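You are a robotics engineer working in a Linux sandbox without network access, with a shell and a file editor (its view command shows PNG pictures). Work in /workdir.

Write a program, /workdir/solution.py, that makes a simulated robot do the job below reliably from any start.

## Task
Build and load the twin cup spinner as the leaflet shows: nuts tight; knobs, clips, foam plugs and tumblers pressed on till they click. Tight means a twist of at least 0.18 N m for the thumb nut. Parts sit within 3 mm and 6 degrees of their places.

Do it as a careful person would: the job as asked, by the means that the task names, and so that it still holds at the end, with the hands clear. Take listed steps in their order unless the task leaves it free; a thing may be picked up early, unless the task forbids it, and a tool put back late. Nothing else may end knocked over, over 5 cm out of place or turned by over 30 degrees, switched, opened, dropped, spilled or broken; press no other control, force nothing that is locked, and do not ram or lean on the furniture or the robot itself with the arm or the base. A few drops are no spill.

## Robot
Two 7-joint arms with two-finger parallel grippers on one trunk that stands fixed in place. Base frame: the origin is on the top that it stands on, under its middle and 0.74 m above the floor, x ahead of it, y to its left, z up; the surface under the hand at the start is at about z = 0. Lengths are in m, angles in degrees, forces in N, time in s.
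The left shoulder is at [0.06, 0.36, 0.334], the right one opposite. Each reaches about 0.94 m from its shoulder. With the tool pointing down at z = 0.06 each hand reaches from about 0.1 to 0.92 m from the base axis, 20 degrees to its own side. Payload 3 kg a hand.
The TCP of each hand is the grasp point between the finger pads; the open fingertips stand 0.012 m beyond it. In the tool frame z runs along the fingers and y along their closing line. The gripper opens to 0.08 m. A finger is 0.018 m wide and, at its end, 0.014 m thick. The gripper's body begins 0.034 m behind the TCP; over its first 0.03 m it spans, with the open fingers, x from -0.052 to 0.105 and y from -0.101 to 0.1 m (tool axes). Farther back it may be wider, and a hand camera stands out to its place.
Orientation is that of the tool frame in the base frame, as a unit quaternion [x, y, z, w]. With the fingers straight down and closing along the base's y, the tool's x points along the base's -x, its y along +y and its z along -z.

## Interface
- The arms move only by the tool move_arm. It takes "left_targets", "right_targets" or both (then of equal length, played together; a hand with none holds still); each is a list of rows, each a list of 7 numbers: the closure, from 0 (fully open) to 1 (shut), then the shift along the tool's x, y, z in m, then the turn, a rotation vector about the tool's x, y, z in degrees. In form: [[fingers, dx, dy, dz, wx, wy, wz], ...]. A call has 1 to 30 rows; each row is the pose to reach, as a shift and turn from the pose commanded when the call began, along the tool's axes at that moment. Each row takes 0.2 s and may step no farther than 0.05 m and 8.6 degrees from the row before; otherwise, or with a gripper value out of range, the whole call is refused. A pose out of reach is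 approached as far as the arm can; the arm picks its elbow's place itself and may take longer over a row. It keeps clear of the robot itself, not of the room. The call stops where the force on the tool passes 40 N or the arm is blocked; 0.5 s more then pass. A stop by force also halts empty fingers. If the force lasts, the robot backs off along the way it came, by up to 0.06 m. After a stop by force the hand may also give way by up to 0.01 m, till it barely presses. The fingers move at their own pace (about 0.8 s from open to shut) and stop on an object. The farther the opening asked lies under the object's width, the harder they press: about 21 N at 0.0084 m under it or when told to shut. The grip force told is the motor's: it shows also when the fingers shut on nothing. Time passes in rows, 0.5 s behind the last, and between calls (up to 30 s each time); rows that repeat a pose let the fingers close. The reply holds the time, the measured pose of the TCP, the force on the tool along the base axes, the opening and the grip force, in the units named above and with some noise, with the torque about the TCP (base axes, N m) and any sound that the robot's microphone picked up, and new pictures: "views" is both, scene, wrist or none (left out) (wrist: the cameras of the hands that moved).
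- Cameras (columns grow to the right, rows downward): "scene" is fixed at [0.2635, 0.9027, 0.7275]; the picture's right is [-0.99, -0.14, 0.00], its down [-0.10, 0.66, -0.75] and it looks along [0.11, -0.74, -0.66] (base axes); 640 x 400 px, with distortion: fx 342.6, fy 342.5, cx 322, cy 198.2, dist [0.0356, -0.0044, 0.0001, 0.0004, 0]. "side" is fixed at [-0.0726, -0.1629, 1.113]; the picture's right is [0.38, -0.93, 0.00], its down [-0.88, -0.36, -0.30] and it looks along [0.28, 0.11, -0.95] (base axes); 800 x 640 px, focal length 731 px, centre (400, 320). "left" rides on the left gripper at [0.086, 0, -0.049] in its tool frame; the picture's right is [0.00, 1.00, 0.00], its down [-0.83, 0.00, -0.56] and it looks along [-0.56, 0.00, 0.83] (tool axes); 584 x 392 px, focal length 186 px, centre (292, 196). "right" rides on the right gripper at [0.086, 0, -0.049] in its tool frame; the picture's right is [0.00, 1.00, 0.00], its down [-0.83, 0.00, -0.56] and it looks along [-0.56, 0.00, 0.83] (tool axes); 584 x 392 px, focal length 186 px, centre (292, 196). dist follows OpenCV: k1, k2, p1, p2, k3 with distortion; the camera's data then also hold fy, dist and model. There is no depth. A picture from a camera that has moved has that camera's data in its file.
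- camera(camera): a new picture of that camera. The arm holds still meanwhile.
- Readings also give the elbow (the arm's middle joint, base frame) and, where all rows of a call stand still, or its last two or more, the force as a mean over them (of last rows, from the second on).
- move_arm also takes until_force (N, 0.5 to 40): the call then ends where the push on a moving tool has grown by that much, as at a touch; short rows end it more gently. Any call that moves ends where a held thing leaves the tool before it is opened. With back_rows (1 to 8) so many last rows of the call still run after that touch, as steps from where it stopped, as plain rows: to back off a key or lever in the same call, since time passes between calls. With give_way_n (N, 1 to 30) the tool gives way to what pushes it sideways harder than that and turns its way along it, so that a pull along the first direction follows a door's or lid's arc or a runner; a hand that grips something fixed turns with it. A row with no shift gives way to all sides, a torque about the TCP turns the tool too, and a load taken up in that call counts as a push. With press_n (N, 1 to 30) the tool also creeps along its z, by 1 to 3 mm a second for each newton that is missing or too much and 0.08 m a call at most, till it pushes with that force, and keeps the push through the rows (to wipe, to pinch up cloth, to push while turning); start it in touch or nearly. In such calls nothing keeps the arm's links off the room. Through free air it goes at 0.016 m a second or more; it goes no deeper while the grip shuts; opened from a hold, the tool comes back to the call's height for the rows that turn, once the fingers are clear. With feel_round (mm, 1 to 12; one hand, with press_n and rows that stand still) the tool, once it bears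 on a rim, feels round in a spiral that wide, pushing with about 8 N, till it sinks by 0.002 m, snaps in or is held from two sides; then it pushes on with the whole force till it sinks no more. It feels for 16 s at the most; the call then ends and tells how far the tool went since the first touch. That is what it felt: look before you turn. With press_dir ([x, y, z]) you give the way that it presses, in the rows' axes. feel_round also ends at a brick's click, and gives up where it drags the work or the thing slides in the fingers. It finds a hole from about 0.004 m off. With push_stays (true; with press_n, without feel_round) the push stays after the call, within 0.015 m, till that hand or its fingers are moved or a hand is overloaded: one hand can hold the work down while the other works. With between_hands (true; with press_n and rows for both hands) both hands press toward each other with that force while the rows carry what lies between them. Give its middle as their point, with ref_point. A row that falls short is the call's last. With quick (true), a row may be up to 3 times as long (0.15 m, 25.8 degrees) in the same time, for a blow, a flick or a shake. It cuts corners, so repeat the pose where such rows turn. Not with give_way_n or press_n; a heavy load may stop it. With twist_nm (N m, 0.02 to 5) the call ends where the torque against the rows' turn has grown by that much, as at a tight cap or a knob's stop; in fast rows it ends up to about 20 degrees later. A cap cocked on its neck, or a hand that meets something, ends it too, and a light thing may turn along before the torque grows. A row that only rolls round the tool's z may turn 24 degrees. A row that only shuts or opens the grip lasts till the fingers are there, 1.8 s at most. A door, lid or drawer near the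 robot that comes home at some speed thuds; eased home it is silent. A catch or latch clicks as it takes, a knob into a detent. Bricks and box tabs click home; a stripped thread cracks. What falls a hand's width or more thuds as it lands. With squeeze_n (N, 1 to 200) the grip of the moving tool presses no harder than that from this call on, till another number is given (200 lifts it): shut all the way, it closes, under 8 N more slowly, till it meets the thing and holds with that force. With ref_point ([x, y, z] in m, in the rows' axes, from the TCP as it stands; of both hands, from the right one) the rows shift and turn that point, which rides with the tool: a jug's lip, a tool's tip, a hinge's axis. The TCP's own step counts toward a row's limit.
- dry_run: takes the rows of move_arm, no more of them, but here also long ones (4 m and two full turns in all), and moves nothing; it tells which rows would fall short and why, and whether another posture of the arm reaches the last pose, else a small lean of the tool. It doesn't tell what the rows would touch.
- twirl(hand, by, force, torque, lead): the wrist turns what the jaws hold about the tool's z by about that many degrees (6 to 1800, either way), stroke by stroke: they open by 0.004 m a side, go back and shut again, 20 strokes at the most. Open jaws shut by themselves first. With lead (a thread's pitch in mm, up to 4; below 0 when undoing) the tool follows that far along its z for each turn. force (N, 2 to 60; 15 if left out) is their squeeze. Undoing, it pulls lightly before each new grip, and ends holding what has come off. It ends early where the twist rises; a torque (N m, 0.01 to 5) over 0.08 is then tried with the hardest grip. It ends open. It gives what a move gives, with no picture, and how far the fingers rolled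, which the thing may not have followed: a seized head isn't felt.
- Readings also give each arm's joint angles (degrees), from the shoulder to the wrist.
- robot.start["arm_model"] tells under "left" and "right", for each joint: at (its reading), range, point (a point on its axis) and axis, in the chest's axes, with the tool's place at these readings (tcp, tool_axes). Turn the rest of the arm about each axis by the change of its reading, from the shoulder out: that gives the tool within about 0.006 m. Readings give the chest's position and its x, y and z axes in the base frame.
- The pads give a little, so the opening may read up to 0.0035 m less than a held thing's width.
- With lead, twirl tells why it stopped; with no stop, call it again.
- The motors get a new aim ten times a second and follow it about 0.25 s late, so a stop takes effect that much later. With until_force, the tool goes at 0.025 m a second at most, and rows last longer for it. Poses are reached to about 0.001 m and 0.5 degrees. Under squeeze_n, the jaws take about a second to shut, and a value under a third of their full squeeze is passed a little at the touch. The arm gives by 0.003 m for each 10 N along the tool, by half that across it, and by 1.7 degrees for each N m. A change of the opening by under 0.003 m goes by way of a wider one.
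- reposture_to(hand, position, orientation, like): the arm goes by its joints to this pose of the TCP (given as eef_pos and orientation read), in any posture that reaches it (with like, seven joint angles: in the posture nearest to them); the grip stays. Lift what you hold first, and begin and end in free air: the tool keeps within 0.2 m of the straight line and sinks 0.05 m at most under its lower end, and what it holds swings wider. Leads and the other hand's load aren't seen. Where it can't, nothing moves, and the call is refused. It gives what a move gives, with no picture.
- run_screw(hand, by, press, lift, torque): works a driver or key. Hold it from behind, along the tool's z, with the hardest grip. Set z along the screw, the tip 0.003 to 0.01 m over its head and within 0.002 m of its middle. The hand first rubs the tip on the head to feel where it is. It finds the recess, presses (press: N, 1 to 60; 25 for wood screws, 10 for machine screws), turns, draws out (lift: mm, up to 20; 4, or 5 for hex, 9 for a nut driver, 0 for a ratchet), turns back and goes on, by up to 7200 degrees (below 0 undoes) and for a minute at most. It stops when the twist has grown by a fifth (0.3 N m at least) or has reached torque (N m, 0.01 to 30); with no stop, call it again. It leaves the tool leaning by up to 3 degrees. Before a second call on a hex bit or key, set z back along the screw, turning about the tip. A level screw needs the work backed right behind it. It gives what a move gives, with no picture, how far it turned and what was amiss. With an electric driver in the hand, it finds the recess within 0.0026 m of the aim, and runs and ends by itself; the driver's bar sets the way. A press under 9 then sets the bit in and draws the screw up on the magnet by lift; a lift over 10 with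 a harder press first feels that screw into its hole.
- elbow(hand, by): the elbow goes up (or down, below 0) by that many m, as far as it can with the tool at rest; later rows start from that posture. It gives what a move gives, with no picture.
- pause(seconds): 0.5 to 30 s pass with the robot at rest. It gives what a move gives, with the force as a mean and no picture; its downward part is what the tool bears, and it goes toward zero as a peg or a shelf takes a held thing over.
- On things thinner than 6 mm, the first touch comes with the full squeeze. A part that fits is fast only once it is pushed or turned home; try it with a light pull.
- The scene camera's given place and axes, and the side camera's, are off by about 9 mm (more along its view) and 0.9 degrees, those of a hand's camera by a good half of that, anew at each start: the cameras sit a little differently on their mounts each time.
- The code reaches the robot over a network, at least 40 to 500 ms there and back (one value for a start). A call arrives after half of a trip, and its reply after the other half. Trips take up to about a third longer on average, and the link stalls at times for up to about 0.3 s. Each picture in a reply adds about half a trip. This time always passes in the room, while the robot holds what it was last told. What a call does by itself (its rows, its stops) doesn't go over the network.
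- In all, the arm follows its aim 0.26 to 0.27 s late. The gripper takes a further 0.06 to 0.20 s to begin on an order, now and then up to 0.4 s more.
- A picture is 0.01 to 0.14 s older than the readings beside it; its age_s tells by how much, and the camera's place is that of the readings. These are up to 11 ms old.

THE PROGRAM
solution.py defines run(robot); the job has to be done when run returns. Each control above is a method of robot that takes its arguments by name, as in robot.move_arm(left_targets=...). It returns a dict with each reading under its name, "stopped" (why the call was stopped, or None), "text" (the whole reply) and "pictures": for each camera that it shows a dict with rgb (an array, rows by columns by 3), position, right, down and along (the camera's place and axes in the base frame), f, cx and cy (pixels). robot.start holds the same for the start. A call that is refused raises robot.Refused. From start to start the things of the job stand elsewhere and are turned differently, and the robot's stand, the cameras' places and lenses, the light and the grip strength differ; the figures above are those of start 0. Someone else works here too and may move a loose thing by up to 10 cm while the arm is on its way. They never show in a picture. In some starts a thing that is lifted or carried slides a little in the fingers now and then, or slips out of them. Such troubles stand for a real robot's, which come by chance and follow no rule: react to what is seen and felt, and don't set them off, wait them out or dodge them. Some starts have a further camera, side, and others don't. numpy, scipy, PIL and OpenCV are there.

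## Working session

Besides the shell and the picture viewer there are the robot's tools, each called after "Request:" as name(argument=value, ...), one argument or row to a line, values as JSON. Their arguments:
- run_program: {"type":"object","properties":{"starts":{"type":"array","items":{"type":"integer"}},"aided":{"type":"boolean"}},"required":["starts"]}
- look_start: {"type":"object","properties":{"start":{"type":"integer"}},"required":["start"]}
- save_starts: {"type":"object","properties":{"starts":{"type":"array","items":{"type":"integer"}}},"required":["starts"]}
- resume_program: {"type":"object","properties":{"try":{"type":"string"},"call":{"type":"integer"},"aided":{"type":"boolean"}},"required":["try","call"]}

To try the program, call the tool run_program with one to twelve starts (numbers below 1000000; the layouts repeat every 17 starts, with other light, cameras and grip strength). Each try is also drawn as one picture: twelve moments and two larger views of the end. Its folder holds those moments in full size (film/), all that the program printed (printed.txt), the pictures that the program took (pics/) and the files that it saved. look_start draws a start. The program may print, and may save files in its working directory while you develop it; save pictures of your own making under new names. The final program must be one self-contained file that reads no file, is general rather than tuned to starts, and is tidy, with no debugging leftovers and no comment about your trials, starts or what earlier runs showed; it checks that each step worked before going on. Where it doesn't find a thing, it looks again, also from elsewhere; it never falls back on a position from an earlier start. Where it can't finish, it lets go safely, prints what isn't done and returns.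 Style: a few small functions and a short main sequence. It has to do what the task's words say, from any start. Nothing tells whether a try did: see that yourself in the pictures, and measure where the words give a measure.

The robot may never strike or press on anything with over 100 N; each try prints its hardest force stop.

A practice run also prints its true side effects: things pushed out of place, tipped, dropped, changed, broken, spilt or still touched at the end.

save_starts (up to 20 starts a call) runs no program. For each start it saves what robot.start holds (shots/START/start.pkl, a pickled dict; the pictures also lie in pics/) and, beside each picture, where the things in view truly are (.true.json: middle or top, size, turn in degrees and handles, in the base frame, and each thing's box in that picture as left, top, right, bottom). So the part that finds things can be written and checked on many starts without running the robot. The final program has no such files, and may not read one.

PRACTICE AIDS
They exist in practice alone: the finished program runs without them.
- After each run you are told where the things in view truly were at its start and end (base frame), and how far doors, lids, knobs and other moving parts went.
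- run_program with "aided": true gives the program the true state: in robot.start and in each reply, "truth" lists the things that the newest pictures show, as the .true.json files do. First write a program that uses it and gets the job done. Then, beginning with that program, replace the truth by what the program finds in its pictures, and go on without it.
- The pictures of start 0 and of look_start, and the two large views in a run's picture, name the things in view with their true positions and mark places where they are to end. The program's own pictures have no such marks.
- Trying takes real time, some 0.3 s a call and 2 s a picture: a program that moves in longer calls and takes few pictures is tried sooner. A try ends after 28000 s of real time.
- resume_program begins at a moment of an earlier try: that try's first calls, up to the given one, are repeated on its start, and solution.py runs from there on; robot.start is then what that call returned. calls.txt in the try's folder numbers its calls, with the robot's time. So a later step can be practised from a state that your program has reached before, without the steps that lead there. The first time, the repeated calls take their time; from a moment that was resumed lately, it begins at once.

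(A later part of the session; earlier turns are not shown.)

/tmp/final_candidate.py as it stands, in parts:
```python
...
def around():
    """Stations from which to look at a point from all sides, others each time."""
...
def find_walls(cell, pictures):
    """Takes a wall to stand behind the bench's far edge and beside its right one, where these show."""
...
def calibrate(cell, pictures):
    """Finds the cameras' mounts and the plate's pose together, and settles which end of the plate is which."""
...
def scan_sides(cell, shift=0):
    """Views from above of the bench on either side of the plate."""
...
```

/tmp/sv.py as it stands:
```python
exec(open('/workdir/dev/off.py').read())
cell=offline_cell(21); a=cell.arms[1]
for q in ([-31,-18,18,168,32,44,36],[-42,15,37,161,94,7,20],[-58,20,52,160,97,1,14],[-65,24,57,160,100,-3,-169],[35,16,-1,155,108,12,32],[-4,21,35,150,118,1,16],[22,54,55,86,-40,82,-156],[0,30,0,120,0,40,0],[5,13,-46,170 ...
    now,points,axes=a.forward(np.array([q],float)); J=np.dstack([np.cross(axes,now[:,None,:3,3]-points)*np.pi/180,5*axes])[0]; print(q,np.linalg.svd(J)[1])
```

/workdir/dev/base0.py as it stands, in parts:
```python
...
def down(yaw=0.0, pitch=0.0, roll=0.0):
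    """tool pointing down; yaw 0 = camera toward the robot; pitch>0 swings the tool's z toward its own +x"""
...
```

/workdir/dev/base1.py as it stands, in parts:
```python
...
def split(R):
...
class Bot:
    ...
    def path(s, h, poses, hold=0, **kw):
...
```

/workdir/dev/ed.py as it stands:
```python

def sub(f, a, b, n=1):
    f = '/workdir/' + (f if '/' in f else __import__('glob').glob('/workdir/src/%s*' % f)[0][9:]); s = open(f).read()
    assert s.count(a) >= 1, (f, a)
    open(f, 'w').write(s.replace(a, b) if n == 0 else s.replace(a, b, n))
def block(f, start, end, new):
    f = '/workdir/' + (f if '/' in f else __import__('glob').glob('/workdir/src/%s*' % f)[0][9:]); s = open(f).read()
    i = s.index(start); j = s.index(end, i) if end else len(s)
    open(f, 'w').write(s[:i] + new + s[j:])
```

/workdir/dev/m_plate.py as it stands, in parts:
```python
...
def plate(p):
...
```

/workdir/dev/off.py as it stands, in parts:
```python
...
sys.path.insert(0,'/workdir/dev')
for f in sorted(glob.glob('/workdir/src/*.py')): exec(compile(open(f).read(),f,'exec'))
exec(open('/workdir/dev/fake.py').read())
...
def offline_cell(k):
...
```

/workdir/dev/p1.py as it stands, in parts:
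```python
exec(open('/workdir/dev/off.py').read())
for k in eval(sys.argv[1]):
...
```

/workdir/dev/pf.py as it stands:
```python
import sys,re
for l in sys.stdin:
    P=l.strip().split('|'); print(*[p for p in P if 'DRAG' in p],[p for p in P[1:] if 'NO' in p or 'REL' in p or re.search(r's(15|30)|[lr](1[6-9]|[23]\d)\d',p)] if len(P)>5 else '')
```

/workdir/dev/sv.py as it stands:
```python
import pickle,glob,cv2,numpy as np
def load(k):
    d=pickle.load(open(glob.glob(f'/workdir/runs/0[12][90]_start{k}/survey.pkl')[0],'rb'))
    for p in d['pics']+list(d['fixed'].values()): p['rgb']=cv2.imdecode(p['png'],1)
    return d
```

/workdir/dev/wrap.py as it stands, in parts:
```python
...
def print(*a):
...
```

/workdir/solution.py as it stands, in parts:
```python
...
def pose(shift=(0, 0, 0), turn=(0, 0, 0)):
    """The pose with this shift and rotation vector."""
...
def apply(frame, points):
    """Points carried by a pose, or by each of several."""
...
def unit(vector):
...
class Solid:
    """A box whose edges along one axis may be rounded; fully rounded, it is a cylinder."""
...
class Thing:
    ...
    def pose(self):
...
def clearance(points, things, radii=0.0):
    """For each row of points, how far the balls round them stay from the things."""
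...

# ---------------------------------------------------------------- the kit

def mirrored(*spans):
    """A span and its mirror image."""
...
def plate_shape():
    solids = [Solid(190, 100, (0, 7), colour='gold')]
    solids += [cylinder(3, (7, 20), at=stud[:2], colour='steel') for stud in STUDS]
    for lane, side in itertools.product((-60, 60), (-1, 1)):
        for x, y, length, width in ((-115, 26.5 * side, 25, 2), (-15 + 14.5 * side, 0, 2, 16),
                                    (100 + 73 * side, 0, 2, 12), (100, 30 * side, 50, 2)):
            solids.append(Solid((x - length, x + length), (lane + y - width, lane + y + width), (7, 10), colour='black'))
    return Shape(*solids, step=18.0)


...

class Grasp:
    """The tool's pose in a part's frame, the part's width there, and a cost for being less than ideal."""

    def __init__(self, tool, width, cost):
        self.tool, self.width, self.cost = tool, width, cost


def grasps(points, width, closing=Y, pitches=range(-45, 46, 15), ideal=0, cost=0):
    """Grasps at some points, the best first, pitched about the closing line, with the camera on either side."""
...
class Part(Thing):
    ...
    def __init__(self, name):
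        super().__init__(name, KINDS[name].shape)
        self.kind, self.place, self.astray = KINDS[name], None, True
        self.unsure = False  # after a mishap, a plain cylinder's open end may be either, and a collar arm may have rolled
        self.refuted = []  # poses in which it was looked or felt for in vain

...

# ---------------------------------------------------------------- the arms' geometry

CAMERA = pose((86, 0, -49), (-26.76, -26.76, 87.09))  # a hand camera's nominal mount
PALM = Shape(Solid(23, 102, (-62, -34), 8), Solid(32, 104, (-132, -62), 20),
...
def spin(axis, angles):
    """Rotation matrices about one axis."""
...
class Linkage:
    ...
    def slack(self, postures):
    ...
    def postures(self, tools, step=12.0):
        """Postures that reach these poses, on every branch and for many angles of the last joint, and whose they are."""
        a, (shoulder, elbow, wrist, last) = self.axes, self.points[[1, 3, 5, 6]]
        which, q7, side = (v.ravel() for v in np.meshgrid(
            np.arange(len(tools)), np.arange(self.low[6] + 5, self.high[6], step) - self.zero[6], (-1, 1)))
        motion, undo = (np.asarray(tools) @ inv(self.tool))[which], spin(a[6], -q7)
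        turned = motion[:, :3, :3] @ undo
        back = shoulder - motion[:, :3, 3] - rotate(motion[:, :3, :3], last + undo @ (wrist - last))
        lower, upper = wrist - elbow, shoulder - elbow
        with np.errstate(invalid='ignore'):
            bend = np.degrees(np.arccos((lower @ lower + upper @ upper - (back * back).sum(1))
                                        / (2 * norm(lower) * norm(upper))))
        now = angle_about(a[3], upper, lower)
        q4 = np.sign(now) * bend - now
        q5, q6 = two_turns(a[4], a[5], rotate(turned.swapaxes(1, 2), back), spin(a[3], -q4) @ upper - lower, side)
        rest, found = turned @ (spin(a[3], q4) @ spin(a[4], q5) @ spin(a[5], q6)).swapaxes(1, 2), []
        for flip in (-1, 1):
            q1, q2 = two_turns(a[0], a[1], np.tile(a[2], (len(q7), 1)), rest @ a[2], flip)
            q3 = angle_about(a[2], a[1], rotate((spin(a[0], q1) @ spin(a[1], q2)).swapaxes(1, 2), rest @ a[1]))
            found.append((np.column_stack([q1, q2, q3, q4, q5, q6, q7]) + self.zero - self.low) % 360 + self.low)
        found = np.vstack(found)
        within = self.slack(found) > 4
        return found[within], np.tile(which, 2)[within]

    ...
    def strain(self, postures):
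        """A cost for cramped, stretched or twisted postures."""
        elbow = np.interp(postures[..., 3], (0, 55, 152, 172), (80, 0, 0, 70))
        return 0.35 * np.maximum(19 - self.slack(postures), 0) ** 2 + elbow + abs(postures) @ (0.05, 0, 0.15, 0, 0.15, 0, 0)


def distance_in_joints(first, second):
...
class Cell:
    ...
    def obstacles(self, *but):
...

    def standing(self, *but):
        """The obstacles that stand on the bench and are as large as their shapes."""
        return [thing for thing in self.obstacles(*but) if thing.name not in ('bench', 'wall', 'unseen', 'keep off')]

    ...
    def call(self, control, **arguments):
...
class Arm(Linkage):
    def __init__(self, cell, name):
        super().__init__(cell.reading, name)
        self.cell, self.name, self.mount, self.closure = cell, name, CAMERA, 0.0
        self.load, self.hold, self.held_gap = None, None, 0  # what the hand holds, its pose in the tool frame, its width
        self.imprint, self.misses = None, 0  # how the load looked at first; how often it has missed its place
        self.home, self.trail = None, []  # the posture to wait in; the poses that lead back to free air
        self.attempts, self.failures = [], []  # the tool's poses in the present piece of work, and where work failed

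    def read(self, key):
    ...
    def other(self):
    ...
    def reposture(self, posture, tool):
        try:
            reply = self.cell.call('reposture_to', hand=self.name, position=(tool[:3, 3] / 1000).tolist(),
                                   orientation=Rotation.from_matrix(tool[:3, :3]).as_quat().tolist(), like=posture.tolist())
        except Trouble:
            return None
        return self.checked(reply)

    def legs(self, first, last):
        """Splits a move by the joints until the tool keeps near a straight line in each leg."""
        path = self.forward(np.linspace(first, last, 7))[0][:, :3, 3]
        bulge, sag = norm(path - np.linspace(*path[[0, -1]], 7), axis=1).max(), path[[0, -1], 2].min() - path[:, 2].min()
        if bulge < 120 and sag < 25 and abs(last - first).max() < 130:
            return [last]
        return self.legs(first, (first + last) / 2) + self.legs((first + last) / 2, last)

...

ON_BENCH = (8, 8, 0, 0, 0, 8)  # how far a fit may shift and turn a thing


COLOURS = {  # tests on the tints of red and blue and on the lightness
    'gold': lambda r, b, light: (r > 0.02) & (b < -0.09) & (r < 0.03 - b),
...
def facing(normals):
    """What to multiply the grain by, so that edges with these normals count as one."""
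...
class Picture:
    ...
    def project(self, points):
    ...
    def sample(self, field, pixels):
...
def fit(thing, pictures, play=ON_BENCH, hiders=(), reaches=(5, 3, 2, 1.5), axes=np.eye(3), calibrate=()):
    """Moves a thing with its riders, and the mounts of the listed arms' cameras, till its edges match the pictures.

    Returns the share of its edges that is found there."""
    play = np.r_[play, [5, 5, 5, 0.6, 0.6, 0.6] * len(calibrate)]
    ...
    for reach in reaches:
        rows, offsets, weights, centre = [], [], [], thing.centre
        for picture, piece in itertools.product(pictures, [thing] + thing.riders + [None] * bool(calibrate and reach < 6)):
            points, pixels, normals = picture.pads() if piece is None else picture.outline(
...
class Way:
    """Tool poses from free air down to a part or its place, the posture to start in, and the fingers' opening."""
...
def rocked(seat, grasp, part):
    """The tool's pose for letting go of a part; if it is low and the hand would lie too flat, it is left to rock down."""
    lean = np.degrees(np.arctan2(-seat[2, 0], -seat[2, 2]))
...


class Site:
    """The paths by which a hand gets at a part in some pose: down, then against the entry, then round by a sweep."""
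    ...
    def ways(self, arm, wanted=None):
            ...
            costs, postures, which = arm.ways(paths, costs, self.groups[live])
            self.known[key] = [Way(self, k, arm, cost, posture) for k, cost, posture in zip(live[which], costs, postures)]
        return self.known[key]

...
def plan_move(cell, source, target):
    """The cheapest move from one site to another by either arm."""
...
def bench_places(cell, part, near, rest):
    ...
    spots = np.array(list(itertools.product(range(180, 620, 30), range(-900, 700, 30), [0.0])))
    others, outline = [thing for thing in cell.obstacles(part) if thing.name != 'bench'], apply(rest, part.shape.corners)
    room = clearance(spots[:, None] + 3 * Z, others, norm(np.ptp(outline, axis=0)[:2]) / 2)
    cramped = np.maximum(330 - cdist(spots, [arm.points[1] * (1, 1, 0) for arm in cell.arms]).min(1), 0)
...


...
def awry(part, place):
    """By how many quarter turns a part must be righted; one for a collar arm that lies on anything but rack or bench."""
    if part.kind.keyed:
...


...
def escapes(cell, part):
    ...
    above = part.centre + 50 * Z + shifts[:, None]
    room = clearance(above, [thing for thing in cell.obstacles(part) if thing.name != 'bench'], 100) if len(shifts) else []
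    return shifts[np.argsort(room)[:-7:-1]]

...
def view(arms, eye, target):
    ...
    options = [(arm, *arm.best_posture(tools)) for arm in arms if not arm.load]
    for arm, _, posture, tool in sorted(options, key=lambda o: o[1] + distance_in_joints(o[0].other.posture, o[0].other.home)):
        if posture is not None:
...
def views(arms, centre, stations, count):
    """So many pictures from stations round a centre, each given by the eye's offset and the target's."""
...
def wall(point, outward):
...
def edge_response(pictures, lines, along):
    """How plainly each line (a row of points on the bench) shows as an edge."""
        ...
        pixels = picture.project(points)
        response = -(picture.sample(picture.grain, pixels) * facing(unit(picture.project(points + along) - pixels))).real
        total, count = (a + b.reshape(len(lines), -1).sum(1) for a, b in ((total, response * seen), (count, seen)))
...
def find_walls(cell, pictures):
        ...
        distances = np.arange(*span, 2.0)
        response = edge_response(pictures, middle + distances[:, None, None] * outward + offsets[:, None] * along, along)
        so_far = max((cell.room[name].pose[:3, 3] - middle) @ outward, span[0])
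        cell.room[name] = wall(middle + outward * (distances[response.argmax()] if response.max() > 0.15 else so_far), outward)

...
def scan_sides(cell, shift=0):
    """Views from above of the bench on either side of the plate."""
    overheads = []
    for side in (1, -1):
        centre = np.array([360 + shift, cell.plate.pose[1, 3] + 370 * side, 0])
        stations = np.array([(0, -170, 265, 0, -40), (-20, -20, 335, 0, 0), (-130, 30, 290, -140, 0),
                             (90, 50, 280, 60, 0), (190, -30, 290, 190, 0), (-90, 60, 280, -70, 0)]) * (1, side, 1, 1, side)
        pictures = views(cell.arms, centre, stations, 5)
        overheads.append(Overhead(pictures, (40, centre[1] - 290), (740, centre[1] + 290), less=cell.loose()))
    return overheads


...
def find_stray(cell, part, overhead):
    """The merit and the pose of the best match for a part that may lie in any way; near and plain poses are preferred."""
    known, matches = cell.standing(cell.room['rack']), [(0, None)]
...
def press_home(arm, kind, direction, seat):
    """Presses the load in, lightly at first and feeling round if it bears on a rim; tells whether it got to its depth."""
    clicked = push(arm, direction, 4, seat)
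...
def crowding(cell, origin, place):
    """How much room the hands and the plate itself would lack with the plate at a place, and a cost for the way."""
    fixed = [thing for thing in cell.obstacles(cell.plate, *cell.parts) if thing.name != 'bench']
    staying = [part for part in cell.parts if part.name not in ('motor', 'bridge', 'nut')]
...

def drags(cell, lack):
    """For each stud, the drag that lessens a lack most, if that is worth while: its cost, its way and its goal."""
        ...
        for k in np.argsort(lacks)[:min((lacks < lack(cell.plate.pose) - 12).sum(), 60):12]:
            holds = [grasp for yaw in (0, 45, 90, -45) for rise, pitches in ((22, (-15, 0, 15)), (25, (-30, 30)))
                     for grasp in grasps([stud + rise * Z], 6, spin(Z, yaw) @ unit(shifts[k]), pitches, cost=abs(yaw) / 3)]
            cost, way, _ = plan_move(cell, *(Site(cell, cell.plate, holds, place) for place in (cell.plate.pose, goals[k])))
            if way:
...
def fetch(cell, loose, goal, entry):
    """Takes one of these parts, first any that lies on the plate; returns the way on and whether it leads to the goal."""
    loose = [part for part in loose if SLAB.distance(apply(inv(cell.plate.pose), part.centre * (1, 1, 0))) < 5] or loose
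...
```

```bash
cd /workdir; cp -r src src_053; python - <<'E'
exec(open('dev/ed.py').read())
sub('20', """            solids.append(Solid((x - length, x + length), (lane + y - width, lane + y + width), (7, 10), colour='black'))""",
"""            across = (lane + y - width, lane + y + width)
            solids.append(Solid((x - length, x + length), across, (7, 10), colour='black'))""")
sub('25', "# after a mishap, a plain cylinder's open end may be either, and a collar arm may have rolled", "# after a mishap, a cylinder may be reversed and a collar arm may have rolled")
sub('30', "Postures that reach these poses, on every branch and for many angles of the last joint, and whose they are.", "Postures that reach these poses, for many angles of the last joint, and which pose each one reaches.")
sub('30', """        return 0.35 * np.maximum(19 - self.slack(postures), 0) ** 2 + elbow + abs(postures) @ (0.05, 0, 0.15, 0, 0.15, 0, 0)""",
"""        twist = abs(postures) @ (0.05, 0, 0.15, 0, 0.15, 0, 0)
        return 0.35 * np.maximum(19 - self.slack(postures), 0) ** 2 + elbow + twist""")
sub('40', "# what the hand holds, its pose in the tool frame, its width", "# what is held, its pose in the tool frame, its width")
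sub('40', """        try:
            reply = self.cell.call('reposture_to', hand=self.name, position=(tool[:3, 3] / 1000).tolist(),
                                   orientation=Rotation.from_matrix(tool[:3, :3]).as_quat().tolist(), like=posture.tolist())""",
"""        position, orientation = tool[:3, 3] / 1000, Rotation.from_matrix(tool[:3, :3]).as_quat()
        try:
            reply = self.cell.call('reposture_to', hand=self.name, position=position.tolist(),
                                   orientation=orientation.tolist(), like=posture.tolist())""")
sub('40', """        bulge, sag = norm(path - np.linspace(*path[[0, -1]], 7), axis=1).max(), path[[0, -1], 2].min() - path[:, 2].min()""",
"""        bulge = norm(path - np.linspace(*path[[0, -1]], 7), axis=1).max()
        sag = path[[0, -1], 2].min() - path[:, 2].min()""")
sub('40', '''    def standing(self, *but):''', '''    def above_bench(self, *but):
        return [thing for thing in self.obstacles(*but) if thing.name != 'bench']

    def standing(self, *but):''')
sub('50', """        for picture, piece in itertools.product(pictures, [thing] + thing.riders + [None] * bool(calibrate and reach < 6)):""",
"""        pads = [None] if calibrate and reach < 6 else []
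        for picture, piece in itertools.product(pictures, [thing] + thing.riders + pads):""")
sub('60', "The tool's pose for letting go of a part; if it is low and the hand would lie too flat, it is left to rock down.", "The tool's pose for letting go of a part; a low one is left to rock down if the hand would lie too flat.")
sub('60', """            self.known[key] = [Way(self, k, arm, cost, posture) for k, cost, posture in zip(live[which], costs, postures)]""",
"""            self.known[key] = [Way(self, k, arm, *way) for k, *way in zip(live[which], costs, postures)]""")
sub('60', """    others, outline = [thing for thing in cell.obstacles(part) if thing.name != 'bench'], apply(rest, part.shape.corners)
    room = clearance(spots[:, None] + 3 * Z, others, norm(np.ptp(outline, axis=0)[:2]) / 2)""",
"""    outline = apply(rest, part.shape.corners)
    room = clearance(spots[:, None] + 3 * Z, cell.above_bench(part), norm(np.ptp(outline, axis=0)[:2]) / 2)""")
sub('60', "By how many quarter turns a part must be righted; one for a collar arm that lies on anything but rack or bench.", "By how many quarter turns a part must be righted; one for a collar arm that lies neither on rack nor bench.")
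sub('60', """clearance(above, [thing for thing in cell.obstacles(part) if thing.name != 'bench'], 100)""", "clearance(above, cell.above_bench(part), 100)")
sub('70', """    for arm, _, posture, tool in sorted(options, key=lambda o: o[1] + distance_in_joints(o[0].other.posture, o[0].other.home)):""",
"""    parking = {arm: distance_in_joints(arm.other.posture, arm.other.home) for arm in arms}
    for arm, _, posture, tool in sorted(options, key=lambda option: option[1] + parking[option[0]]):""")
sub('70', """        response = -(picture.sample(picture.grain, pixels) * facing(unit(picture.project(points + along) - pixels))).real""",
"""        tangents = unit(picture.project(points + along) - pixels)
        response = -(picture.sample(picture.grain, pixels) * facing(tangents)).real""")
sub('70', """        response = edge_response(pictures, middle + distances[:, None, None] * outward + offsets[:, None] * along, along)""",
"""        lines = middle + distances[:, None, None] * outward + offsets[:, None] * along
        response = edge_response(pictures, lines, along)""")
sub('70', """        cell.room[name] = wall(middle + outward * (distances[response.argmax()] if response.max() > 0.15 else so_far), outward)""",
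"""        distance = distances[response.argmax()] if response.max() > 0.15 else so_far
        cell.room[name] = wall(middle + outward * distance, outward)""")
sub('70', """    overheads = []
    for side in (1, -1):
        centre = np.array([360 + shift, cell.plate.pose[1, 3] + 370 * side, 0])
        stations = np.array([(0, -170, 265, 0, -40), (-20, -20, 335, 0, 0), (-130, 30, 290, -140, 0),
                             (90, 50, 280, 60, 0), (190, -30, 290, 190, 0), (-90, 60, 280, -70, 0)]) * (1, side, 1, 1, side)
        pictures = views(cell.arms, centre, stations, 5)""",
"""    stations = np.array([(0, -170, 265, 0, -40), (-20, -20, 335, 0, 0), (-130, 30, 290, -140, 0),
                         (90, 50, 280, 60, 0), (190, -30, 290, 190, 0), (-90, 60, 280, -70, 0)])
    overheads = []
    for side in (1, -1):
        centre = np.array([360 + shift, cell.plate.pose[1, 3] + 370 * side, 0])
        pictures = views(cell.arms, centre, stations * (1, side, 1, 1, side), 5)""")
sub('70', "The merit and the pose of the best match for a part that may lie in any way; near and plain poses are preferred.", "The merit and the pose of the best match for a part that may lie in any way; near and plain poses come first.")
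sub('80', "Presses the load in, lightly at first and feeling round if it bears on a rim; tells whether it got to its depth.", "Presses the load in, lightly at first and feeling round if it bears on a rim; tells whether it got home.")
sub('80', """            holds = [grasp for yaw in (0, 45, 90, -45) for rise, pitches in ((22, (-15, 0, 15)), (25, (-30, 30)))
                     for grasp in grasps([stud + rise * Z], 6, spin(Z, yaw) @ unit(shifts[k]), pitches, cost=abs(yaw) / 3)]
            cost, way, _ = plan_move(cell, *(Site(cell, cell.plate, holds, place) for place in (cell.plate.pose, goals[k])))""",
"""            holds = stud_grasps(stud, unit(shifts[k]))
            source, target = (Site(cell, cell.plate, holds, place) for place in (cell.plate.pose, goals[k]))
            cost, way, _ = plan_move(cell, source, target)""")
sub('80', '''def drags(cell, lack):''', '''def stud_grasps(stud, direction):
    """Grasps of a stud, best those that close along the direction in which it is drawn."""
    return [grasp for yaw in (0, 45, 90, -45) for rise, pitches in ((22, (-15, 0, 15)), (25, (-30, 30)))
            for grasp in grasps([stud + rise * Z], 6, spin(Z, yaw) @ direction, pitches, cost=abs(yaw) / 3)]


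def drags(cell, lack):''')
sub('80', """    fixed = [thing for thing in cell.obstacles(cell.plate, *cell.parts) if thing.name != 'bench']""", "    fixed = cell.above_bench(cell.plate, *cell.parts)")
sub('90', "Takes one of these parts, first any that lies on the plate; returns the way on and whether it leads to the goal.", "Takes one of these parts, first any that lies on the plate; returns the way on and whether it is the last.")
sub('25', "\nclass Grasp:", "\n\nclass Grasp:")
sub('20', "\n# ---------------------------------------------------------------- the kit", "\n\n# ---------------------------------------------------------------- the kit")
sub('30', "\n# ---------------------------------------------------------------- the arms' geometry", "\n\n# ---------------------------------------------------------------- the arms' geometry")
sub('50', "how far a fit may shift and turn a thing\n\n\n", "how far a fit may shift and turn a thing\n")
E
dev/build.sh final; awk 'length>120{print FILENAME":"FNR": "$0}' src/*.py; grep -n -B3 '^# ------' solution.py | cut -c1-70 | head -60; python dev/pf.py < /tmp/p1.out | tail -4; pkill -f dev/p1.py; export OMP_NUM_THREADS=1; (python /tmp/g3.py "slice(0,4)" | cut -c1-200) & python dev/p1.py "[17]" | python dev/pf.py; wait; grep -n 'def \|class ' dev/fake.py
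```

```text
24-    """The hand or its load met something on the way down."""
25-
26-
27:# ---------------------------------------------------------------- 
--
255-    return best.reshape(points.shape[:-1]).min(-1)
256-
257-
258:# ----------------------------------------------------------------
--
441-        return bool(self.pose[2, 2] < 0.85)
442-
443-
444:# ----------------------------------------------------------------
--
580-    return 0.2 * abs(first - second).max(-1) + 0.05 * abs(first - 
581-
582-
583:# ----------------------------------------------------------------
--
842-    return ranks
843-
844-
845:# ----------------------------------------------------------------
--
1099-    return found
1100-
1101-
1102:# ---------------------------------------------------------------
--
1381-    return best[1:]
1382-
1383-
1384:# ---------------------------------------------------------------
--
1642-        raise Trouble(f'the {thing.name} is lost')
1643-
1644-
1645:# ---------------------------------------------------------------
--
2125-        drag_plate(cell, *best[1:])
2126-
2127-
2128:# ---------------------------------------------------------------
10 18 DRAG [12. -1.] 0 ['sad l0 0/0 REL', 'tra r51 15/15 REL', 'arm r16 15/14 REL', 'cli r191 45/45']
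11 29 DRAG [-21.  -8.] -2 ['nut r1 0/0 REL', 'cli r38 15/15 REL', 'cli l-5 0/0 REL', 'plu r32 30/30 REL', 'tra r111 45/45 REL', 'arm r37 30/29 REL', 'arm r247 46/47']
12 18 DRAG [-26.   0.] 3 ['arm r17 15/14 REL', 'cli r28 30/30 REL', 'cli r174 45/45']
13 18 DRAG [24.  3.] 0 ['kno l39 0/0 REL', 'arm r43 15/14 REL', 'cli l8 -15/-15 REL', 'cli r171 45/45']
102 8 0s plausible False | knob r58 w21 15/15>0 | DONE
102 14 1s plausible True | RUB r [-34. -61.   0.] tilt 0 | pink arm l63 w22 -3/-1>1 | pink arm r31 w30 31/30>0 | DONE
103 1 2s plausible True | plausible True | knob l19 w21 15/15>0 | motor l170 w44 -45/-45>0 | motor l7 w48 15/15>0 | DONE
104 6 1s plausible True | RUB r [-30.  63.   0.] tilt 40 | nut l43 w25 -18/-18>0 | DONE
0 19 DRAG [34. 32.] 0 ['mot l133 75/75 REL', 'nut l45 27/27 s30 l55 27', 'nut l74 54/54 s30 l168 -27']
3:class Fake:
4:    class Refused(Exception): pass
5:    def __init__(s, k):
12:    def put(s, h, q):
17:    def reposture_to(s, hand, position, orientation, like): return s.put(hand, np.array(like))
18:    def camera(s, camera): return dict(pictures=s.start['pictures'])
```

```bash
cd /workdir; export OMP_NUM_THREADS=1; cat > /tmp/smoke.py <<'E'
exec(open('/workdir/dev/off.py').read())
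cell=offline_cell(17)
pics=views(cell.arms, cell.plate.centre*(1,1,0), around(), 3); print(len(pics))
room=dict(cell.room); find_walls(cell,pics); print(cell.room['back'].pose[0,3], cell.room['side'].pose[1,3]); cell.room=room
print(len(scan_sides(cell)))
try: calibrate(cell,pics)
except Trouble as t: print('trouble',t)
E
sed 's#/workdir/src/#/workdir/src_050/#' dev/off.py > /tmp/off50.py; sed 's#/workdir/dev/off.py#/tmp/off50.py#' dev/p1.py > /tmp/p150.py
(python /tmp/p150.py "[28]" > /tmp/a.out) & python /tmp/smoke.py; wait; cat /tmp/a.out; grep '^11 ' /tmp/p1.out
```

```text
3
538.2846750816066 -333.93604316185696
2
trouble the plate does not match its model
11 27 DRAG [-21.  -8.] -2|mot r19 30/30|mot l8 15/15|bri r43 -15/-15|nut l27 36/36 s75 r45 45|nut r22 36/36 s60 r56 45|nut r1 0/0 REL|nut l16 18/18 s45 l46 18|kno r18 0/0|kno l23 15/15|sad l0 0/0|cli r38 15/15 REL|cli l-5 0/0 REL|sad l37 -15/-15|tra r97 45/45|plu r32 30/30 REL|tra r111 45/45 REL|tra l72 15/15|arm r69 15/15|arm r37 30/29 REL|arm r247 46/47|cli r33 15/15|cli l32 0/0|plu r24 75/-21|plu r32 -30/60|tum r17 90/15|tum r43 -30/60
11 29 DRAG [-21.  -8.] -2|mot r19 30/30|mot l8 15/15|bri r43 -15/-15|nut l27 36/36 s75 r45 45|nut r22 36/36 s60 r56 45|nut r1 0/0 REL|nut l16 18/18 s45 l46 18|kno r18 0/0|kno l23 15/15|sad l0 0/0|cli r38 15/15 REL|cli l-5 0/0 REL|sad l37 -15/-15|tra r97 45/45|plu r32 30/30 REL|tra r111 45/45 REL|tra l72 15/15|arm r69 15/15|arm r37 30/29 REL|arm r247 46/47|cli r33 15/15|cli l32 0/0|plu r24 75/-21|plu r32 -30/60|tum r17 90/15|tum r43 -30/60
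```

Request:
run_program(
  starts=[147,140,146,139],
)

```text
start 147: the program ran to its end; ended at 2285 s after 1224 calls; force stops 0; side effects: none; picture: runs/054_start147/film.png
truly, at the start (base frame, m): spinner base plate middle [0.364, -0.222, 0.01], turned -76.0 degrees; support bridge middle [0.198, 0.191, 0.021], turned -101.0 degrees; spinner motor middle [0.158, 0.062, 0.048], turned -112.0 degrees; bearing saddle middle [0.57, 0.039, 0.015], turned -66.0 degrees; drip tray middle [0.198, -0.534, 0.008], turned -86.0 degrees; pink collar arm middle [0.471, -0.548, 0.027], turned 171.0 degrees; spinner motor middle [0.328, 0.095, 0.048], turned -94.0 degrees; bearing saddle middle [0.553, 0.19, 0.015], turned -102.0 degrees; drip tray middle [0.339, -0.522, 0.008], turned -117.0 degrees; green collar arm middle [0.529, -0.558, 0.027], turned -9.0 degrees; speed knob middle [0.44, 0.015, 0.009], turned -106.0 degrees; keeper clip middle [0.509, 0.044, 0.027], turned -94.0 degrees; pink foam plug middle [0.241, -0.665, 0.064], turned -100.0 degrees; black skinny tumbler middle [0.289, -0.753, 0.065], turned -54.0 degrees; speed knob middle [0.438, 0.134, 0.009], turned -92.0 degrees; keeper clip middle [0.527, 0.103, 0.027], turned -78.0 degrees
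truly, at the end (base frame, m): spinner base plate middle [0.337, -0.23, 0.01], turned -78.0 degrees; support bridge middle [0.334, -0.215, 0.028], turned -78.0 degrees; spinner motor middle [0.37, -0.096, 0.055], turned -78.0 degrees; bearing saddle middle [0.275, -0.227, 0.056], turned 102.0 degrees; drip tray middle [0.3, -0.341, 0.015], turned 102.0 degrees; pink collar arm middle [0.279, -0.243, 0.068], turned 102.0 degrees; spinner motor middle [0.253, -0.121, 0.055], turned -78.0 degrees; bearing saddle middle [0.392, -0.202, 0.056], turned 102.0 degrees; drip tray middle [0.417, -0.314, 0.015], turned 102.0 degrees; green collar arm middle [0.396, -0.219, 0.068], turned 102.0 degrees; speed knob middle [0.373, -0.11, 0.102], turned -125.0 degrees; keeper clip middle [0.275, -0.227, 0.062], turned -78.0 degrees; pink foam plug middle [0.297, -0.324, 0.067], turned 13.0 degrees; black skinny tumbler middle [0.299, -0.335, 0.067], turned 12.0 degrees; speed knob middle [0.256, -0.134, 0.102], turned -155.0 degrees; keeper clip middle [0.392, -0.202, 0.062], turned -78.0 degrees
Trying again: the right arm stopped: stopped in row 3 (right hand): the held thing left the tool; the commanded pose is now the measured one
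Trying again: the right arm stopped: stopped in row 7 (right hand): the held thing left the tool; the commanded pose is now the measured one
The spinner is built and loaded.

start 140: the program ran to its end; ended at 2328 s after 1215 calls; force stops 0; side effects: none; picture: runs/054_start140/film.png
truly, at the start (base frame, m): spinner base plate middle [0.349, -0.422, 0.01], turned -98.0 degrees; support bridge middle [0.313, 0.004, 0.021], turned -95.0 degrees; bearing saddle middle [0.567, -0.048, 0.015], turned -99.0 degrees; drip tray middle [0.161, -0.728, 0.008], turned -55.0 degrees; pink collar arm middle [0.441, -0.754, 0.027], turned -176.0 degrees; spinner motor middle [0.302, -0.119, 0.048], turned -102.0 degrees; bearing saddle middle [0.575, 0.001, 0.015], turned -102.0 degrees; drip tray middle [0.285, -0.732, 0.008], turned -99.0 degrees; green collar arm middle [0.499, -0.75, 0.027], turned 4.0 degrees; speed knob middle [0.394, -0.153, 0.009], turned -109.0 degrees; keeper clip middle [0.559, -0.167, 0.027], turned -99.0 degrees; pink foam plug middle [0.155, -0.861, 0.064], turned -77.0 degrees; black skinny tumbler middle [0.193, -0.955, 0.065], turned -108.0 degrees; speed knob middle [0.439, -0.19, 0.009], turned -68.0 degrees; keeper clip middle [0.491, -0.147, 0.027], turned -88.0 degrees; green foam plug middle [0.266, -0.873, 0.064], turned -91.0 degrees
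truly, at the end (base frame, m): spinner base plate middle [0.338, -0.422, 0.01], turned -96.0 degrees; support bridge middle [0.339, -0.407, 0.028], turned 84.0 degrees; spinner motor middle [0.41, -0.305, 0.055], turned -96.0 degrees; bearing saddle middle [0.399, -0.413, 0.056], turned -96.0 degrees; drip tray middle [0.389, -0.528, 0.015], turned -96.0 degrees; pink collar arm middle [0.278, -0.418, 0.068], turned 83.0 degrees; spinner motor middle [0.29, -0.294, 0.055], turned -96.0 degrees; bearing saddle middle [0.279, -0.401, 0.056], turned 85.0 degrees; drip tray middle [0.269, -0.516, 0.015], turned 85.0 degrees; green collar arm middle [0.397, -0.43, 0.068], turned 84.0 degrees; speed knob middle [0.289, -0.308, 0.102], turned -161.0 degrees; keeper clip middle [0.279, -0.401, 0.062], turned -96.0 degrees; pink foam plug middle [0.27, -0.501, 0.067], turned -5.0 degrees; black skinny tumbler middle [0.269, -0.512, 0.067], turned -3.0 degrees; speed knob middle [0.408, -0.319, 0.102], turned -76.0 degrees; keeper clip middle [0.398, -0.413, 0.062], turned 84.0 degrees
Trying again: the nut is not where it was
Trying again: the right hand met something
Trying again: the right hand met something
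Trying again: the right hand met something
Trying again: the white tumbler has slid in the fingers
The spinner is built and loaded.

start 146: the program ran to its end; ended at 2656 s after 1448 calls; force stops 0; side effects: none; picture: runs/054_start146/film.png
truly, at the start (base frame, m): spinner base plate middle [0.325, -0.402, 0.01], turned -95.0 degrees; support bridge middle [0.262, 0.001, 0.021], turned -90.0 degrees; spinner motor middle [0.163, -0.105, 0.048], turned -115.0 degrees; bearing saddle middle [0.432, -0.043, 0.015], turned -86.0 degrees; drip tray middle [0.132, -0.653, 0.008], turned -89.0 degrees; pink collar arm middle [0.453, -0.755, 0.027], turned -168.0 degrees; spinner motor middle [0.297, -0.113, 0.048], turned -78.0 degrees; bearing saddle middle [0.574, 0.019, 0.015], turned -54.0 degrees; drip tray middle [0.27, -0.707, 0.008], turned -60.0 degrees; green collar arm middle [0.51, -0.743, 0.027], turned 12.0 degrees; speed knob middle [0.376, -0.12, 0.009], turned -86.0 degrees; keeper clip middle [0.502, -0.172, 0.027], turned -97.0 degrees; pink foam plug middle [0.189, -0.884, 0.064], turned -105.0 degrees; black skinny tumbler middle [0.336, -0.943, 0.065], turned -84.0 degrees; speed knob middle [0.423, -0.134, 0.009], turned -127.0 degrees; keeper clip middle [0.558, -0.114, 0.027], turned -112.0 degrees
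truly, at the end (base frame, m): spinner base plate middle [0.336, -0.4, 0.01], turned -96.0 degrees; support bridge middle [0.338, -0.386, 0.028], turned 84.0 degrees; spinner motor middle [0.408, -0.284, 0.055], turned -96.0 degrees; bearing saddle middle [0.397, -0.392, 0.056], turned 84.0 degrees; drip tray middle [0.385, -0.522, 0.017], turned -96.0 degrees; pink collar arm middle [0.276, -0.395, 0.068], turned 84.0 degrees; spinner motor middle [0.289, -0.271, 0.055], turned -96.0 degrees; bearing saddle middle [0.278, -0.379, 0.056], turned -96.0 degrees; drip tray middle [0.267, -0.494, 0.015], turned -96.0 degrees; green collar arm middle [0.396, -0.408, 0.068], turned 84.0 degrees; speed knob middle [0.288, -0.285, 0.102], turned -122.0 degrees; keeper clip middle [0.398, -0.392, 0.062], turned -96.0 degrees; pink foam plug middle [0.268, -0.478, 0.067], turned 175.0 degrees; black skinny tumbler middle [0.267, -0.489, 0.067], turned 155.0 degrees; speed knob middle [0.407, -0.298, 0.102], turned -148.0 degrees; keeper clip middle [0.278, -0.379, 0.062], turned 84.0 degrees
Trying again: the saddle is not where it was
Trying again: the tray did not go home
Trying again: the tray did not go home
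Trying again: the pink arm did not go home
Trying again: the pink arm did not go home
The spinner is built and loaded.

start 139: the program ran to its end; ended at 2515 s after 1329 calls; force stops 0; side effects: none; picture: runs/054_start139/film.png
truly, at the start (base frame, m): spinner base plate middle [0.371, -0.203, 0.01], turned -98.0 degrees; support bridge middle [0.277, 0.191, 0.021], turned -91.0 degrees; spinner motor middle [0.185, 0.054, 0.048], turned -109.0 degrees; bearing saddle middle [0.451, 0.175, 0.015], turned -90.0 degrees; drip tray middle [0.262, -0.502, 0.008], turned -96.0 degrees; pink collar arm middle [0.478, -0.553, 0.027], turned 159.0 degrees; spinner motor middle [0.329, 0.082, 0.048], turned -91.0 degrees; bearing saddle middle [0.56, 0.144, 0.015], turned -79.0 degrees; drip tray middle [0.356, -0.533, 0.008], turned -94.0 degrees; green collar arm middle [0.532, -0.573, 0.027], turned -21.0 degrees; speed knob middle [0.422, 0.027, 0.009], turned -87.0 degrees; keeper clip middle [0.478, 0.044, 0.027], turned -84.0 degrees; pink foam plug middle [0.207, -0.622, 0.064], turned -111.0 degrees; black skinny tumbler middle [0.318, -0.725, 0.065], turned -101.0 degrees; speed knob middle [0.413, 0.067, 0.009], turned -106.0 degrees; keeper clip middle [0.475, 0.094, 0.027], turned -84.0 degrees
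truly, at the end (base frame, m): spinner base plate middle [0.356, -0.203, 0.01], turned -94.0 degrees; support bridge middle [0.358, -0.188, 0.028], turned -94.0 degrees; spinner motor middle [0.306, -0.076, 0.055], turned -94.0 degrees; bearing saddle middle [0.418, -0.192, 0.056], turned -94.0 degrees; drip tray middle [0.29, -0.298, 0.015], turned -94.0 degrees; pink collar arm middle [0.298, -0.2, 0.068], turned 86.0 degrees; spinner motor middle [0.426, -0.084, 0.055], turned -94.0 degrees; bearing saddle middle [0.298, -0.183, 0.056], turned 86.0 degrees; drip tray middle [0.409, -0.306, 0.015], turned 85.0 degrees; green collar arm middle [0.417, -0.209, 0.068], turned 86.0 degrees; speed knob middle [0.425, -0.098, 0.102], turned -123.0 degrees; keeper clip middle [0.298, -0.184, 0.062], turned -94.0 degrees; pink foam plug middle [0.292, -0.283, 0.067], turned 176.0 degrees; black skinny tumbler middle [0.291, -0.295, 0.067], turned -2.0 degrees; speed knob middle [0.305, -0.089, 0.102], turned -156.0 degrees; keeper clip middle [0.418, -0.192, 0.062], turned -94.0 degrees
Trying again: the tray is not where it was
Trying again: no hand could bring the tray to its place
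Trying again: no hand could bring the tray to its place
Trying again: no hand could bring the tray to its place
Trying again: no hand could bring the tray to its place
Trying again: no hand could bring the tray to its place
Trying again: the pink arm did not go home
Trying again: the pink arm has slid in the fingers
Trying again: the clip is not where it was
The spinner is built and loaded.
```

```bash
cat /tmp/watch.out | cut -c1-120; cd /workdir; ls -la --time-style=full-iso runs/054_*/ | cut -c30-
```

```text
14:53:43 1362MB load 0.42 runs/054_start139 runs/054_start140 runs/054_start146 runs/054_start147 
14:57:43 1290MB load 0.15 runs/054_start139 runs/054_start140 runs/054_start146 runs/054_start147 
15:01:43 1298MB load 0.18 runs/054_start139 runs/054_start140 runs/054_start146 runs/054_start147 
15:05:44 1310MB load 0.00 runs/054_start139 runs/054_start140 runs/054_start146 runs/054_start147 
15:09:44 1320MB load 0.14 runs/054_start139 runs/054_start140 runs/054_start146 runs/054_start147 
15:13:44 1310MB load 0.05 runs/054_start139 runs/054_start140 runs/054_start146 runs/054_start147 
15:17:44 1307MB load 0.01 runs/054_start139 runs/054_start140 runs/054_start146 runs/054_start147 
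15:21:44 1310MB load 0.00 runs/054_start139 runs/054_start140 runs/054_start146 runs/054_start147 
15:25:44 1307MB load 0.00 runs/054_start139 runs/054_start140 runs/054_start146 runs/054_start147 
15:29:44 1306MB load 0.00 runs/054_start139 runs/054_start140 runs/054_start146 runs/054_start147 
15:33:44 1305MB load 0.11 runs/054_start139 runs/054_start140 runs/054_start146 runs/054_start147 
15:37:44 1310MB load 0.11 runs/054_start139 runs/054_start140 runs/054_start146 runs/054_start147 
15:41:44 1314MB load 0.11 runs/054_start139 runs/054_start140 runs/054_start146 runs/054_start147 
15:45:44 1322MB load 0.16 runs/054_start139 runs/054_start140 runs/054_start146 runs/054_start147 
15:49:44 1323MB load 0.01 runs/054_start139 runs/054_start140 runs/054_start146 runs/054_start147 
15:53:44 1320MB load 0.07 runs/054_start139 runs/054_start140 runs/054_start146 runs/054_start147 
15:57:44 1317MB load 0.05 runs/054_start139 runs/054_start140 runs/054_start146 runs/054_start147 
16:01:44 1324MB load 0.26 runs/054_start139 runs/054_start140 runs/054_start146 runs/054_start147 
16:05:44 1327MB load 0.09 runs/054_start139 runs/054_start140 runs/054_start146 runs/054_start147 
16:09:44 1331MB load 0.03 runs/054_start139 runs/054_start140 runs/054_start146 runs/054_start147 
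16:13:44 1107MB load 0.09 runs/054_start139 runs/054_start140 runs/054_start146 runs/054_start147 
16:17:44 848MB load 0.01 runs/054_start139 runs/054_start140 runs/054_start146 runs/054_start147 
16:21:44 577MB load 0.02 runs/054_start139 runs/054_start140 runs/054_start146 runs/054_start147 
16:25:44 556MB load 0.04 runs/054_start139 runs/054_start140 runs/054_start146 runs/054_start147 
16:29:44 549MB load 0.01 runs/054_start139 runs/054_start140 runs/054_start146 runs/054_start147 
16:33:44 322MB load 0.07 runs/054_start139 runs/054_start140 runs/054_start146 runs/054_start147 


 4096 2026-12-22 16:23:55.886189279 +0000 .
 4096 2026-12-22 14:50:27.862441129 +0000 ..
29240 1970-01-01 00:00:00.000000000 +0000 calls.txt
 4096 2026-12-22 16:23:55.754189285 +0000 film
35643 1970-01-01 00:00:00.000000000 +0000 film.png
20480 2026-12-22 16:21:28.175491658 +0000 pics
  493 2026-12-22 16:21:28.546195896 +0000 printed.txt
15128 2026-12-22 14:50:21.518579842 +0000 solution.py



 4096 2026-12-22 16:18:07.342204932 +0000 .
 4096 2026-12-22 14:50:27.862441129 +0000 ..
26541 1970-01-01 00:00:00.000000000 +0000 calls.txt
 4096 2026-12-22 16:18:07.184208953 +0000 film
46292 1970-01-01 00:00:00.000000000 +0000 film.png
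20480 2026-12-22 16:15:42.519467474 +0000 pics
  260 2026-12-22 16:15:43.030211413 +0000 printed.txt
15128 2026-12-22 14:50:23.220040843 +0000 solution.py



 4096 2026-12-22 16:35:30.550158083 +0000 .
 4096 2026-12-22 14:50:27.862441129 +0000 ..
31911 1970-01-01 00:00:00.000000000 +0000 calls.txt
 4096 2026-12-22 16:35:30.390158090 +0000 film
31997 1970-01-01 00:00:00.000000000 +0000 film.png
20480 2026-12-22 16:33:08.082031381 +0000 pics
  242 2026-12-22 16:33:08.702164453 +0000 printed.txt
15128 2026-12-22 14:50:27.868847793 +0000 solution.py



 4096 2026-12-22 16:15:48.826211153 +0000 .
 4096 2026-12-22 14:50:27.862441129 +0000 ..
26925 1970-01-01 00:00:00.000000000 +0000 calls.txt
 4096 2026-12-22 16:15:48.714211158 +0000 film
33377 1970-01-01 00:00:00.000000000 +0000 film.png
20480 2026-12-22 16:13:28.395811659 +0000 pics
  315 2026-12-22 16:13:28.934217435 +0000 printed.txt
15128 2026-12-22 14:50:25.097712065 +0000 solution.py
```

```bash
cd /workdir; cat > /tmp/chk.py <<'E'
import numpy as np
D={147:((.337,-.23,-78),"bridge .334 -.215;motor .37 -.096;saddle .275 -.227;tray .3 -.341;arm .279 -.243;motor .253 -.121;saddle .392 -.202;tray .417 -.314;arm .396 -.219;knob .373 -.11;clip .275 -.227;plug .297 -.324;tum .299 -.335;knob .256 -.134;clip .392 -.202"),
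140:((.338,-.422,-95.6),"bridge .339 -.407;motor .41 -.305;saddle .399 -.413;tray .389 -.528;arm .278 -.418;motor .29 -.294;saddle .279 -.401;tray .269 -.516;arm .397 -.43;knob .289 -.308;clip .279 -.401;plug .27 -.501;tum .269 -.512;knob .408 -.319;clip .398 -.413"),
146:((.336,-.4,-96),"bridge .338 -.386;motor .408 -.284;saddle .397 -.392;tray .385 -.522;arm .276 -.395;motor .289 -.271;saddle .278 -.379;tray .267 -.494;arm .396 -.408;knob .288 -.285;clip .398 -.392;plug .268 -.478;tum .267 -.489;knob .407 -.298;clip .278 -.379"),
139:((.356,-.203,-94),"bridge .358 -.188;motor .306 -.076;saddle .418 -.192;tray .29 -.298;arm .298 -.2;motor .426 -.084;saddle .298 -.183;tray .409 -.306;arm .417 -.209;knob .425 -.098;clip .298 -.184;plug .292 -.283;tum .291 -.295;knob .305 -.089;clip .418 -.192")}
for k,((x,y,a),s) in D.items():
    c,n=np.cos(np.radians(a)),np.sin(np.radians(a)); o=[]
    for e in sorted(s.split(';')):
        nm,u,v=e.split(); u,v=1000*(float(u)-x),1000*(float(v)-y); o.append('%s %.0f,%.0f'%(nm,c*u+n*v,-n*u+c*v))
    print(k,' | '.join(o))
E
python /tmp/chk.py; ls runs/054_start146/film; ls runs/054_start146/pics | grep png | tr '\n' ' ' | sed 's/.png//g; s/_right/r/g; s/_left/l/g'; echo; grep -n camera runs/054_start146/calls.txt | awk '{printf "%d:%s ", NR, $2}' | cut -c700-
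```

```text
147 arm 1,-59 | arm 2,60 | bridge -15,0 | clip -16,-60 | clip -16,60 | knob -111,-59 | knob -110,60 | motor -124,-60 | motor -124,60 | plug 84,-59 | saddle -16,-60 | saddle -16,60 | tray 101,-59 | tray 99,61 | tum 95,-59
140 arm 2,-60 | arm 2,59 | bridge -15,-0 | clip -15,-61 | clip -15,59 | knob -109,-60 | knob -109,60 | motor -123,-60 | motor -123,60 | plug 85,-60 | saddle -15,-61 | saddle -15,60 | tray 100,-59 | tray 101,61 | tum 96,-60
146 arm 1,-60 | arm 2,61 | bridge -14,1 | clip -15,-60 | clip -14,61 | knob -109,-60 | knob -109,60 | motor -123,-60 | motor -123,59 | plug 85,-59 | saddle -15,-60 | saddle -14,60 | tray 101,-59 | tray 116,61 | tum 96,-59
139 arm 1,-58 | arm 2,61 | bridge -15,1 | clip -15,-59 | clip -15,61 | knob -110,-59 | knob -110,62 | motor -123,-59 | motor -124,62 | plug 84,-58 | saddle -16,-59 | saddle -15,61 | tray 99,-59 | tray 99,60 | tum 96,-58
00_0s.png
01_71s.png
02_133s.png
03_259s.png
04_402s.png
05_690s.png
06_854s.png
07_1165s.png
08_1436s.png
09_1977s.png
10_2315s.png
11_2656s.png
000l 000r 000_scene 000_side 005l 010r 013r 019l 022l 024l 032r 034r 038r 041r 043r 045r 048r 050r 054r 056r 058r 060r 063r 070r 081r 083r 086r 088r 094l 097l 1000r 1002r 1005r 1008r 100l 1010r 1012r 1025r 1028r 1031r 1034r 1037r 1039r 1041r 104l 1050r 1052r 1055r 1058r 1060r 1062r 106l 1071r 1075r 1077r 1080r 1083r 1085r 1087r 108l 1101r 1104r 1106r 1109r 1113r 1115r 1117r 1125r 1127r 1130r 1135r 1137r 1139r 1203r 1205r 1207r 121l 125l 1274r 1276r 1278r 127l 1285r 1288r 1290r 1293r 1297r 1299r 1301r 1311l 1315l 1317l 131l 1320l 1324l 1326l 1328l 1343l 134l 1351r 1353r 1356r 1359r 1361r 1363r 136l 1374r 1379r 1381r 1384r 1389r 1391r 1393r 139l 1408r 1411r 1413r 1416r 1420r 1422r 1424r 1436r 1439r 1441r 1444r 1447r 1449r 1451r 1462r 1466r 1468r 1471r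 1474r 1476r 1478r 1492r 1497r 1499r 1502r 1507r 1509r 1511r 1522r 159l 168r 170r 173r 179r 181r 183r 193r 199r 201r 204r 208r 210r 212r 221r 225r 260r 293r 326r 343l 345l 348l 352l 354l 356l 374l 380l 412l 445l 471l 473l 476l 480l 482l 484l 496l 502l 533l 564l 595l 626l 657l 688l 719l 750l 785r 787r 790r 793r 795r 797r 806r 812l 814l 817l 820l 822l 824l 835l 842r 844r 847r 851r 853r 855r 864r 870l 872l 874l 876l 878l 889r 891r 894r 897r 899r 901r 909r 911r 914r 917r 919r 921r 932r 936r 938r 941r 944r 946r 948r 970r 972r 974r 988r 990r 992r 
49.2 82:1303.6 83:1365.5 84:1370.5 85:1373.4 86:1376.7 87:1379.0 88:1380.8 89:1395.0 90:1408.6 91:1413.9 92:1417.8 93:1421.4 94:1423.7 95:1425.4 96:1438.4 97:1453.2 98:1458.5 99:1461.8 100:1467.5 101:1470.8 102:1472.6 103:1486.0 104:1499.5 105:1501.3 106:1503.1 107:1506.8 108:1508.6 109:1537.3 110:1541.0 111:1544.3 112:1547.6 113:1552.2 114:1553.7 115:1567.8 116:1572.8 117:1575.5 118:1579.6 119:1583.0 120:1584.9 121:1600.2 122:1604.3 123:1606.4 124:1609.7 125:1613.1 126:1618.1 127:1619.8 128:1659.7 129:1664.7 130:1666.5 131:1714.7 132:1719.7 133:1721.3 134:1733.7 135:1739.0 136:1742.0 137:1746.6 138:1751.5 139:1753.3 140:1769.5 141:1773.2 142:1779.3 143:1782.4 144:1786.2 145:1791.8 146:1793.4 147:1809.2 148:1815.2 149:1818.5 150:1822.8 151:1827.9 152:1829.8 153:1841.5 154:1847.6 155:1853.3 156:1856.0 157:1860.7 158:1864.1 159:1865.9 160:1891.8 161:1897.0 162:1902.6 163:1905.4 164:1912.1 165:1917.0 166:1918.7 167:1933.2 168:1938.5 169:1941.3 170:1948.2 171:1951.8 172:1953.9 173:2076.0 174:2079.3 175:2081.2 176:2205.8 177:2211.4 178:2213.0 179:2226.8 180:2231.3 181:2237.2 182:2240.0 183:2247.1 184:2252.2 185:2254.6 186:2277.1 187:2283.6 188:2288.9 189:2292.2 190:2299.2 191:2302.5 192:2304.4 193:2331.8 194:2348.9 195:2354.2 196:2357.5 197:2361.9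 198:2365.1 199:2366.9 200:2391.5 201:2398.2 202:2403.5 203:2406.2 204:2415.0 205:2417.3 206:2419.2 207:2444.0 208:2448.9 209:2454.9 210:2458.2 211:2463.4 212:2466.4 213:2468.4 214:2493.4 215:2498.6 216:2504.7 217:2507.8 218:2513.8 219:2517.2 220:2519.2 221:2540.6 222:2546.7 223:2553.5 224:2556.6 225:2561.4 226:2565.0 227:2566.9 228:2599.9 229:2607.5 230:2609.6 231:2612.9 232:2618.7 233:2622.6 234:2624.6 235:2653.0 
```

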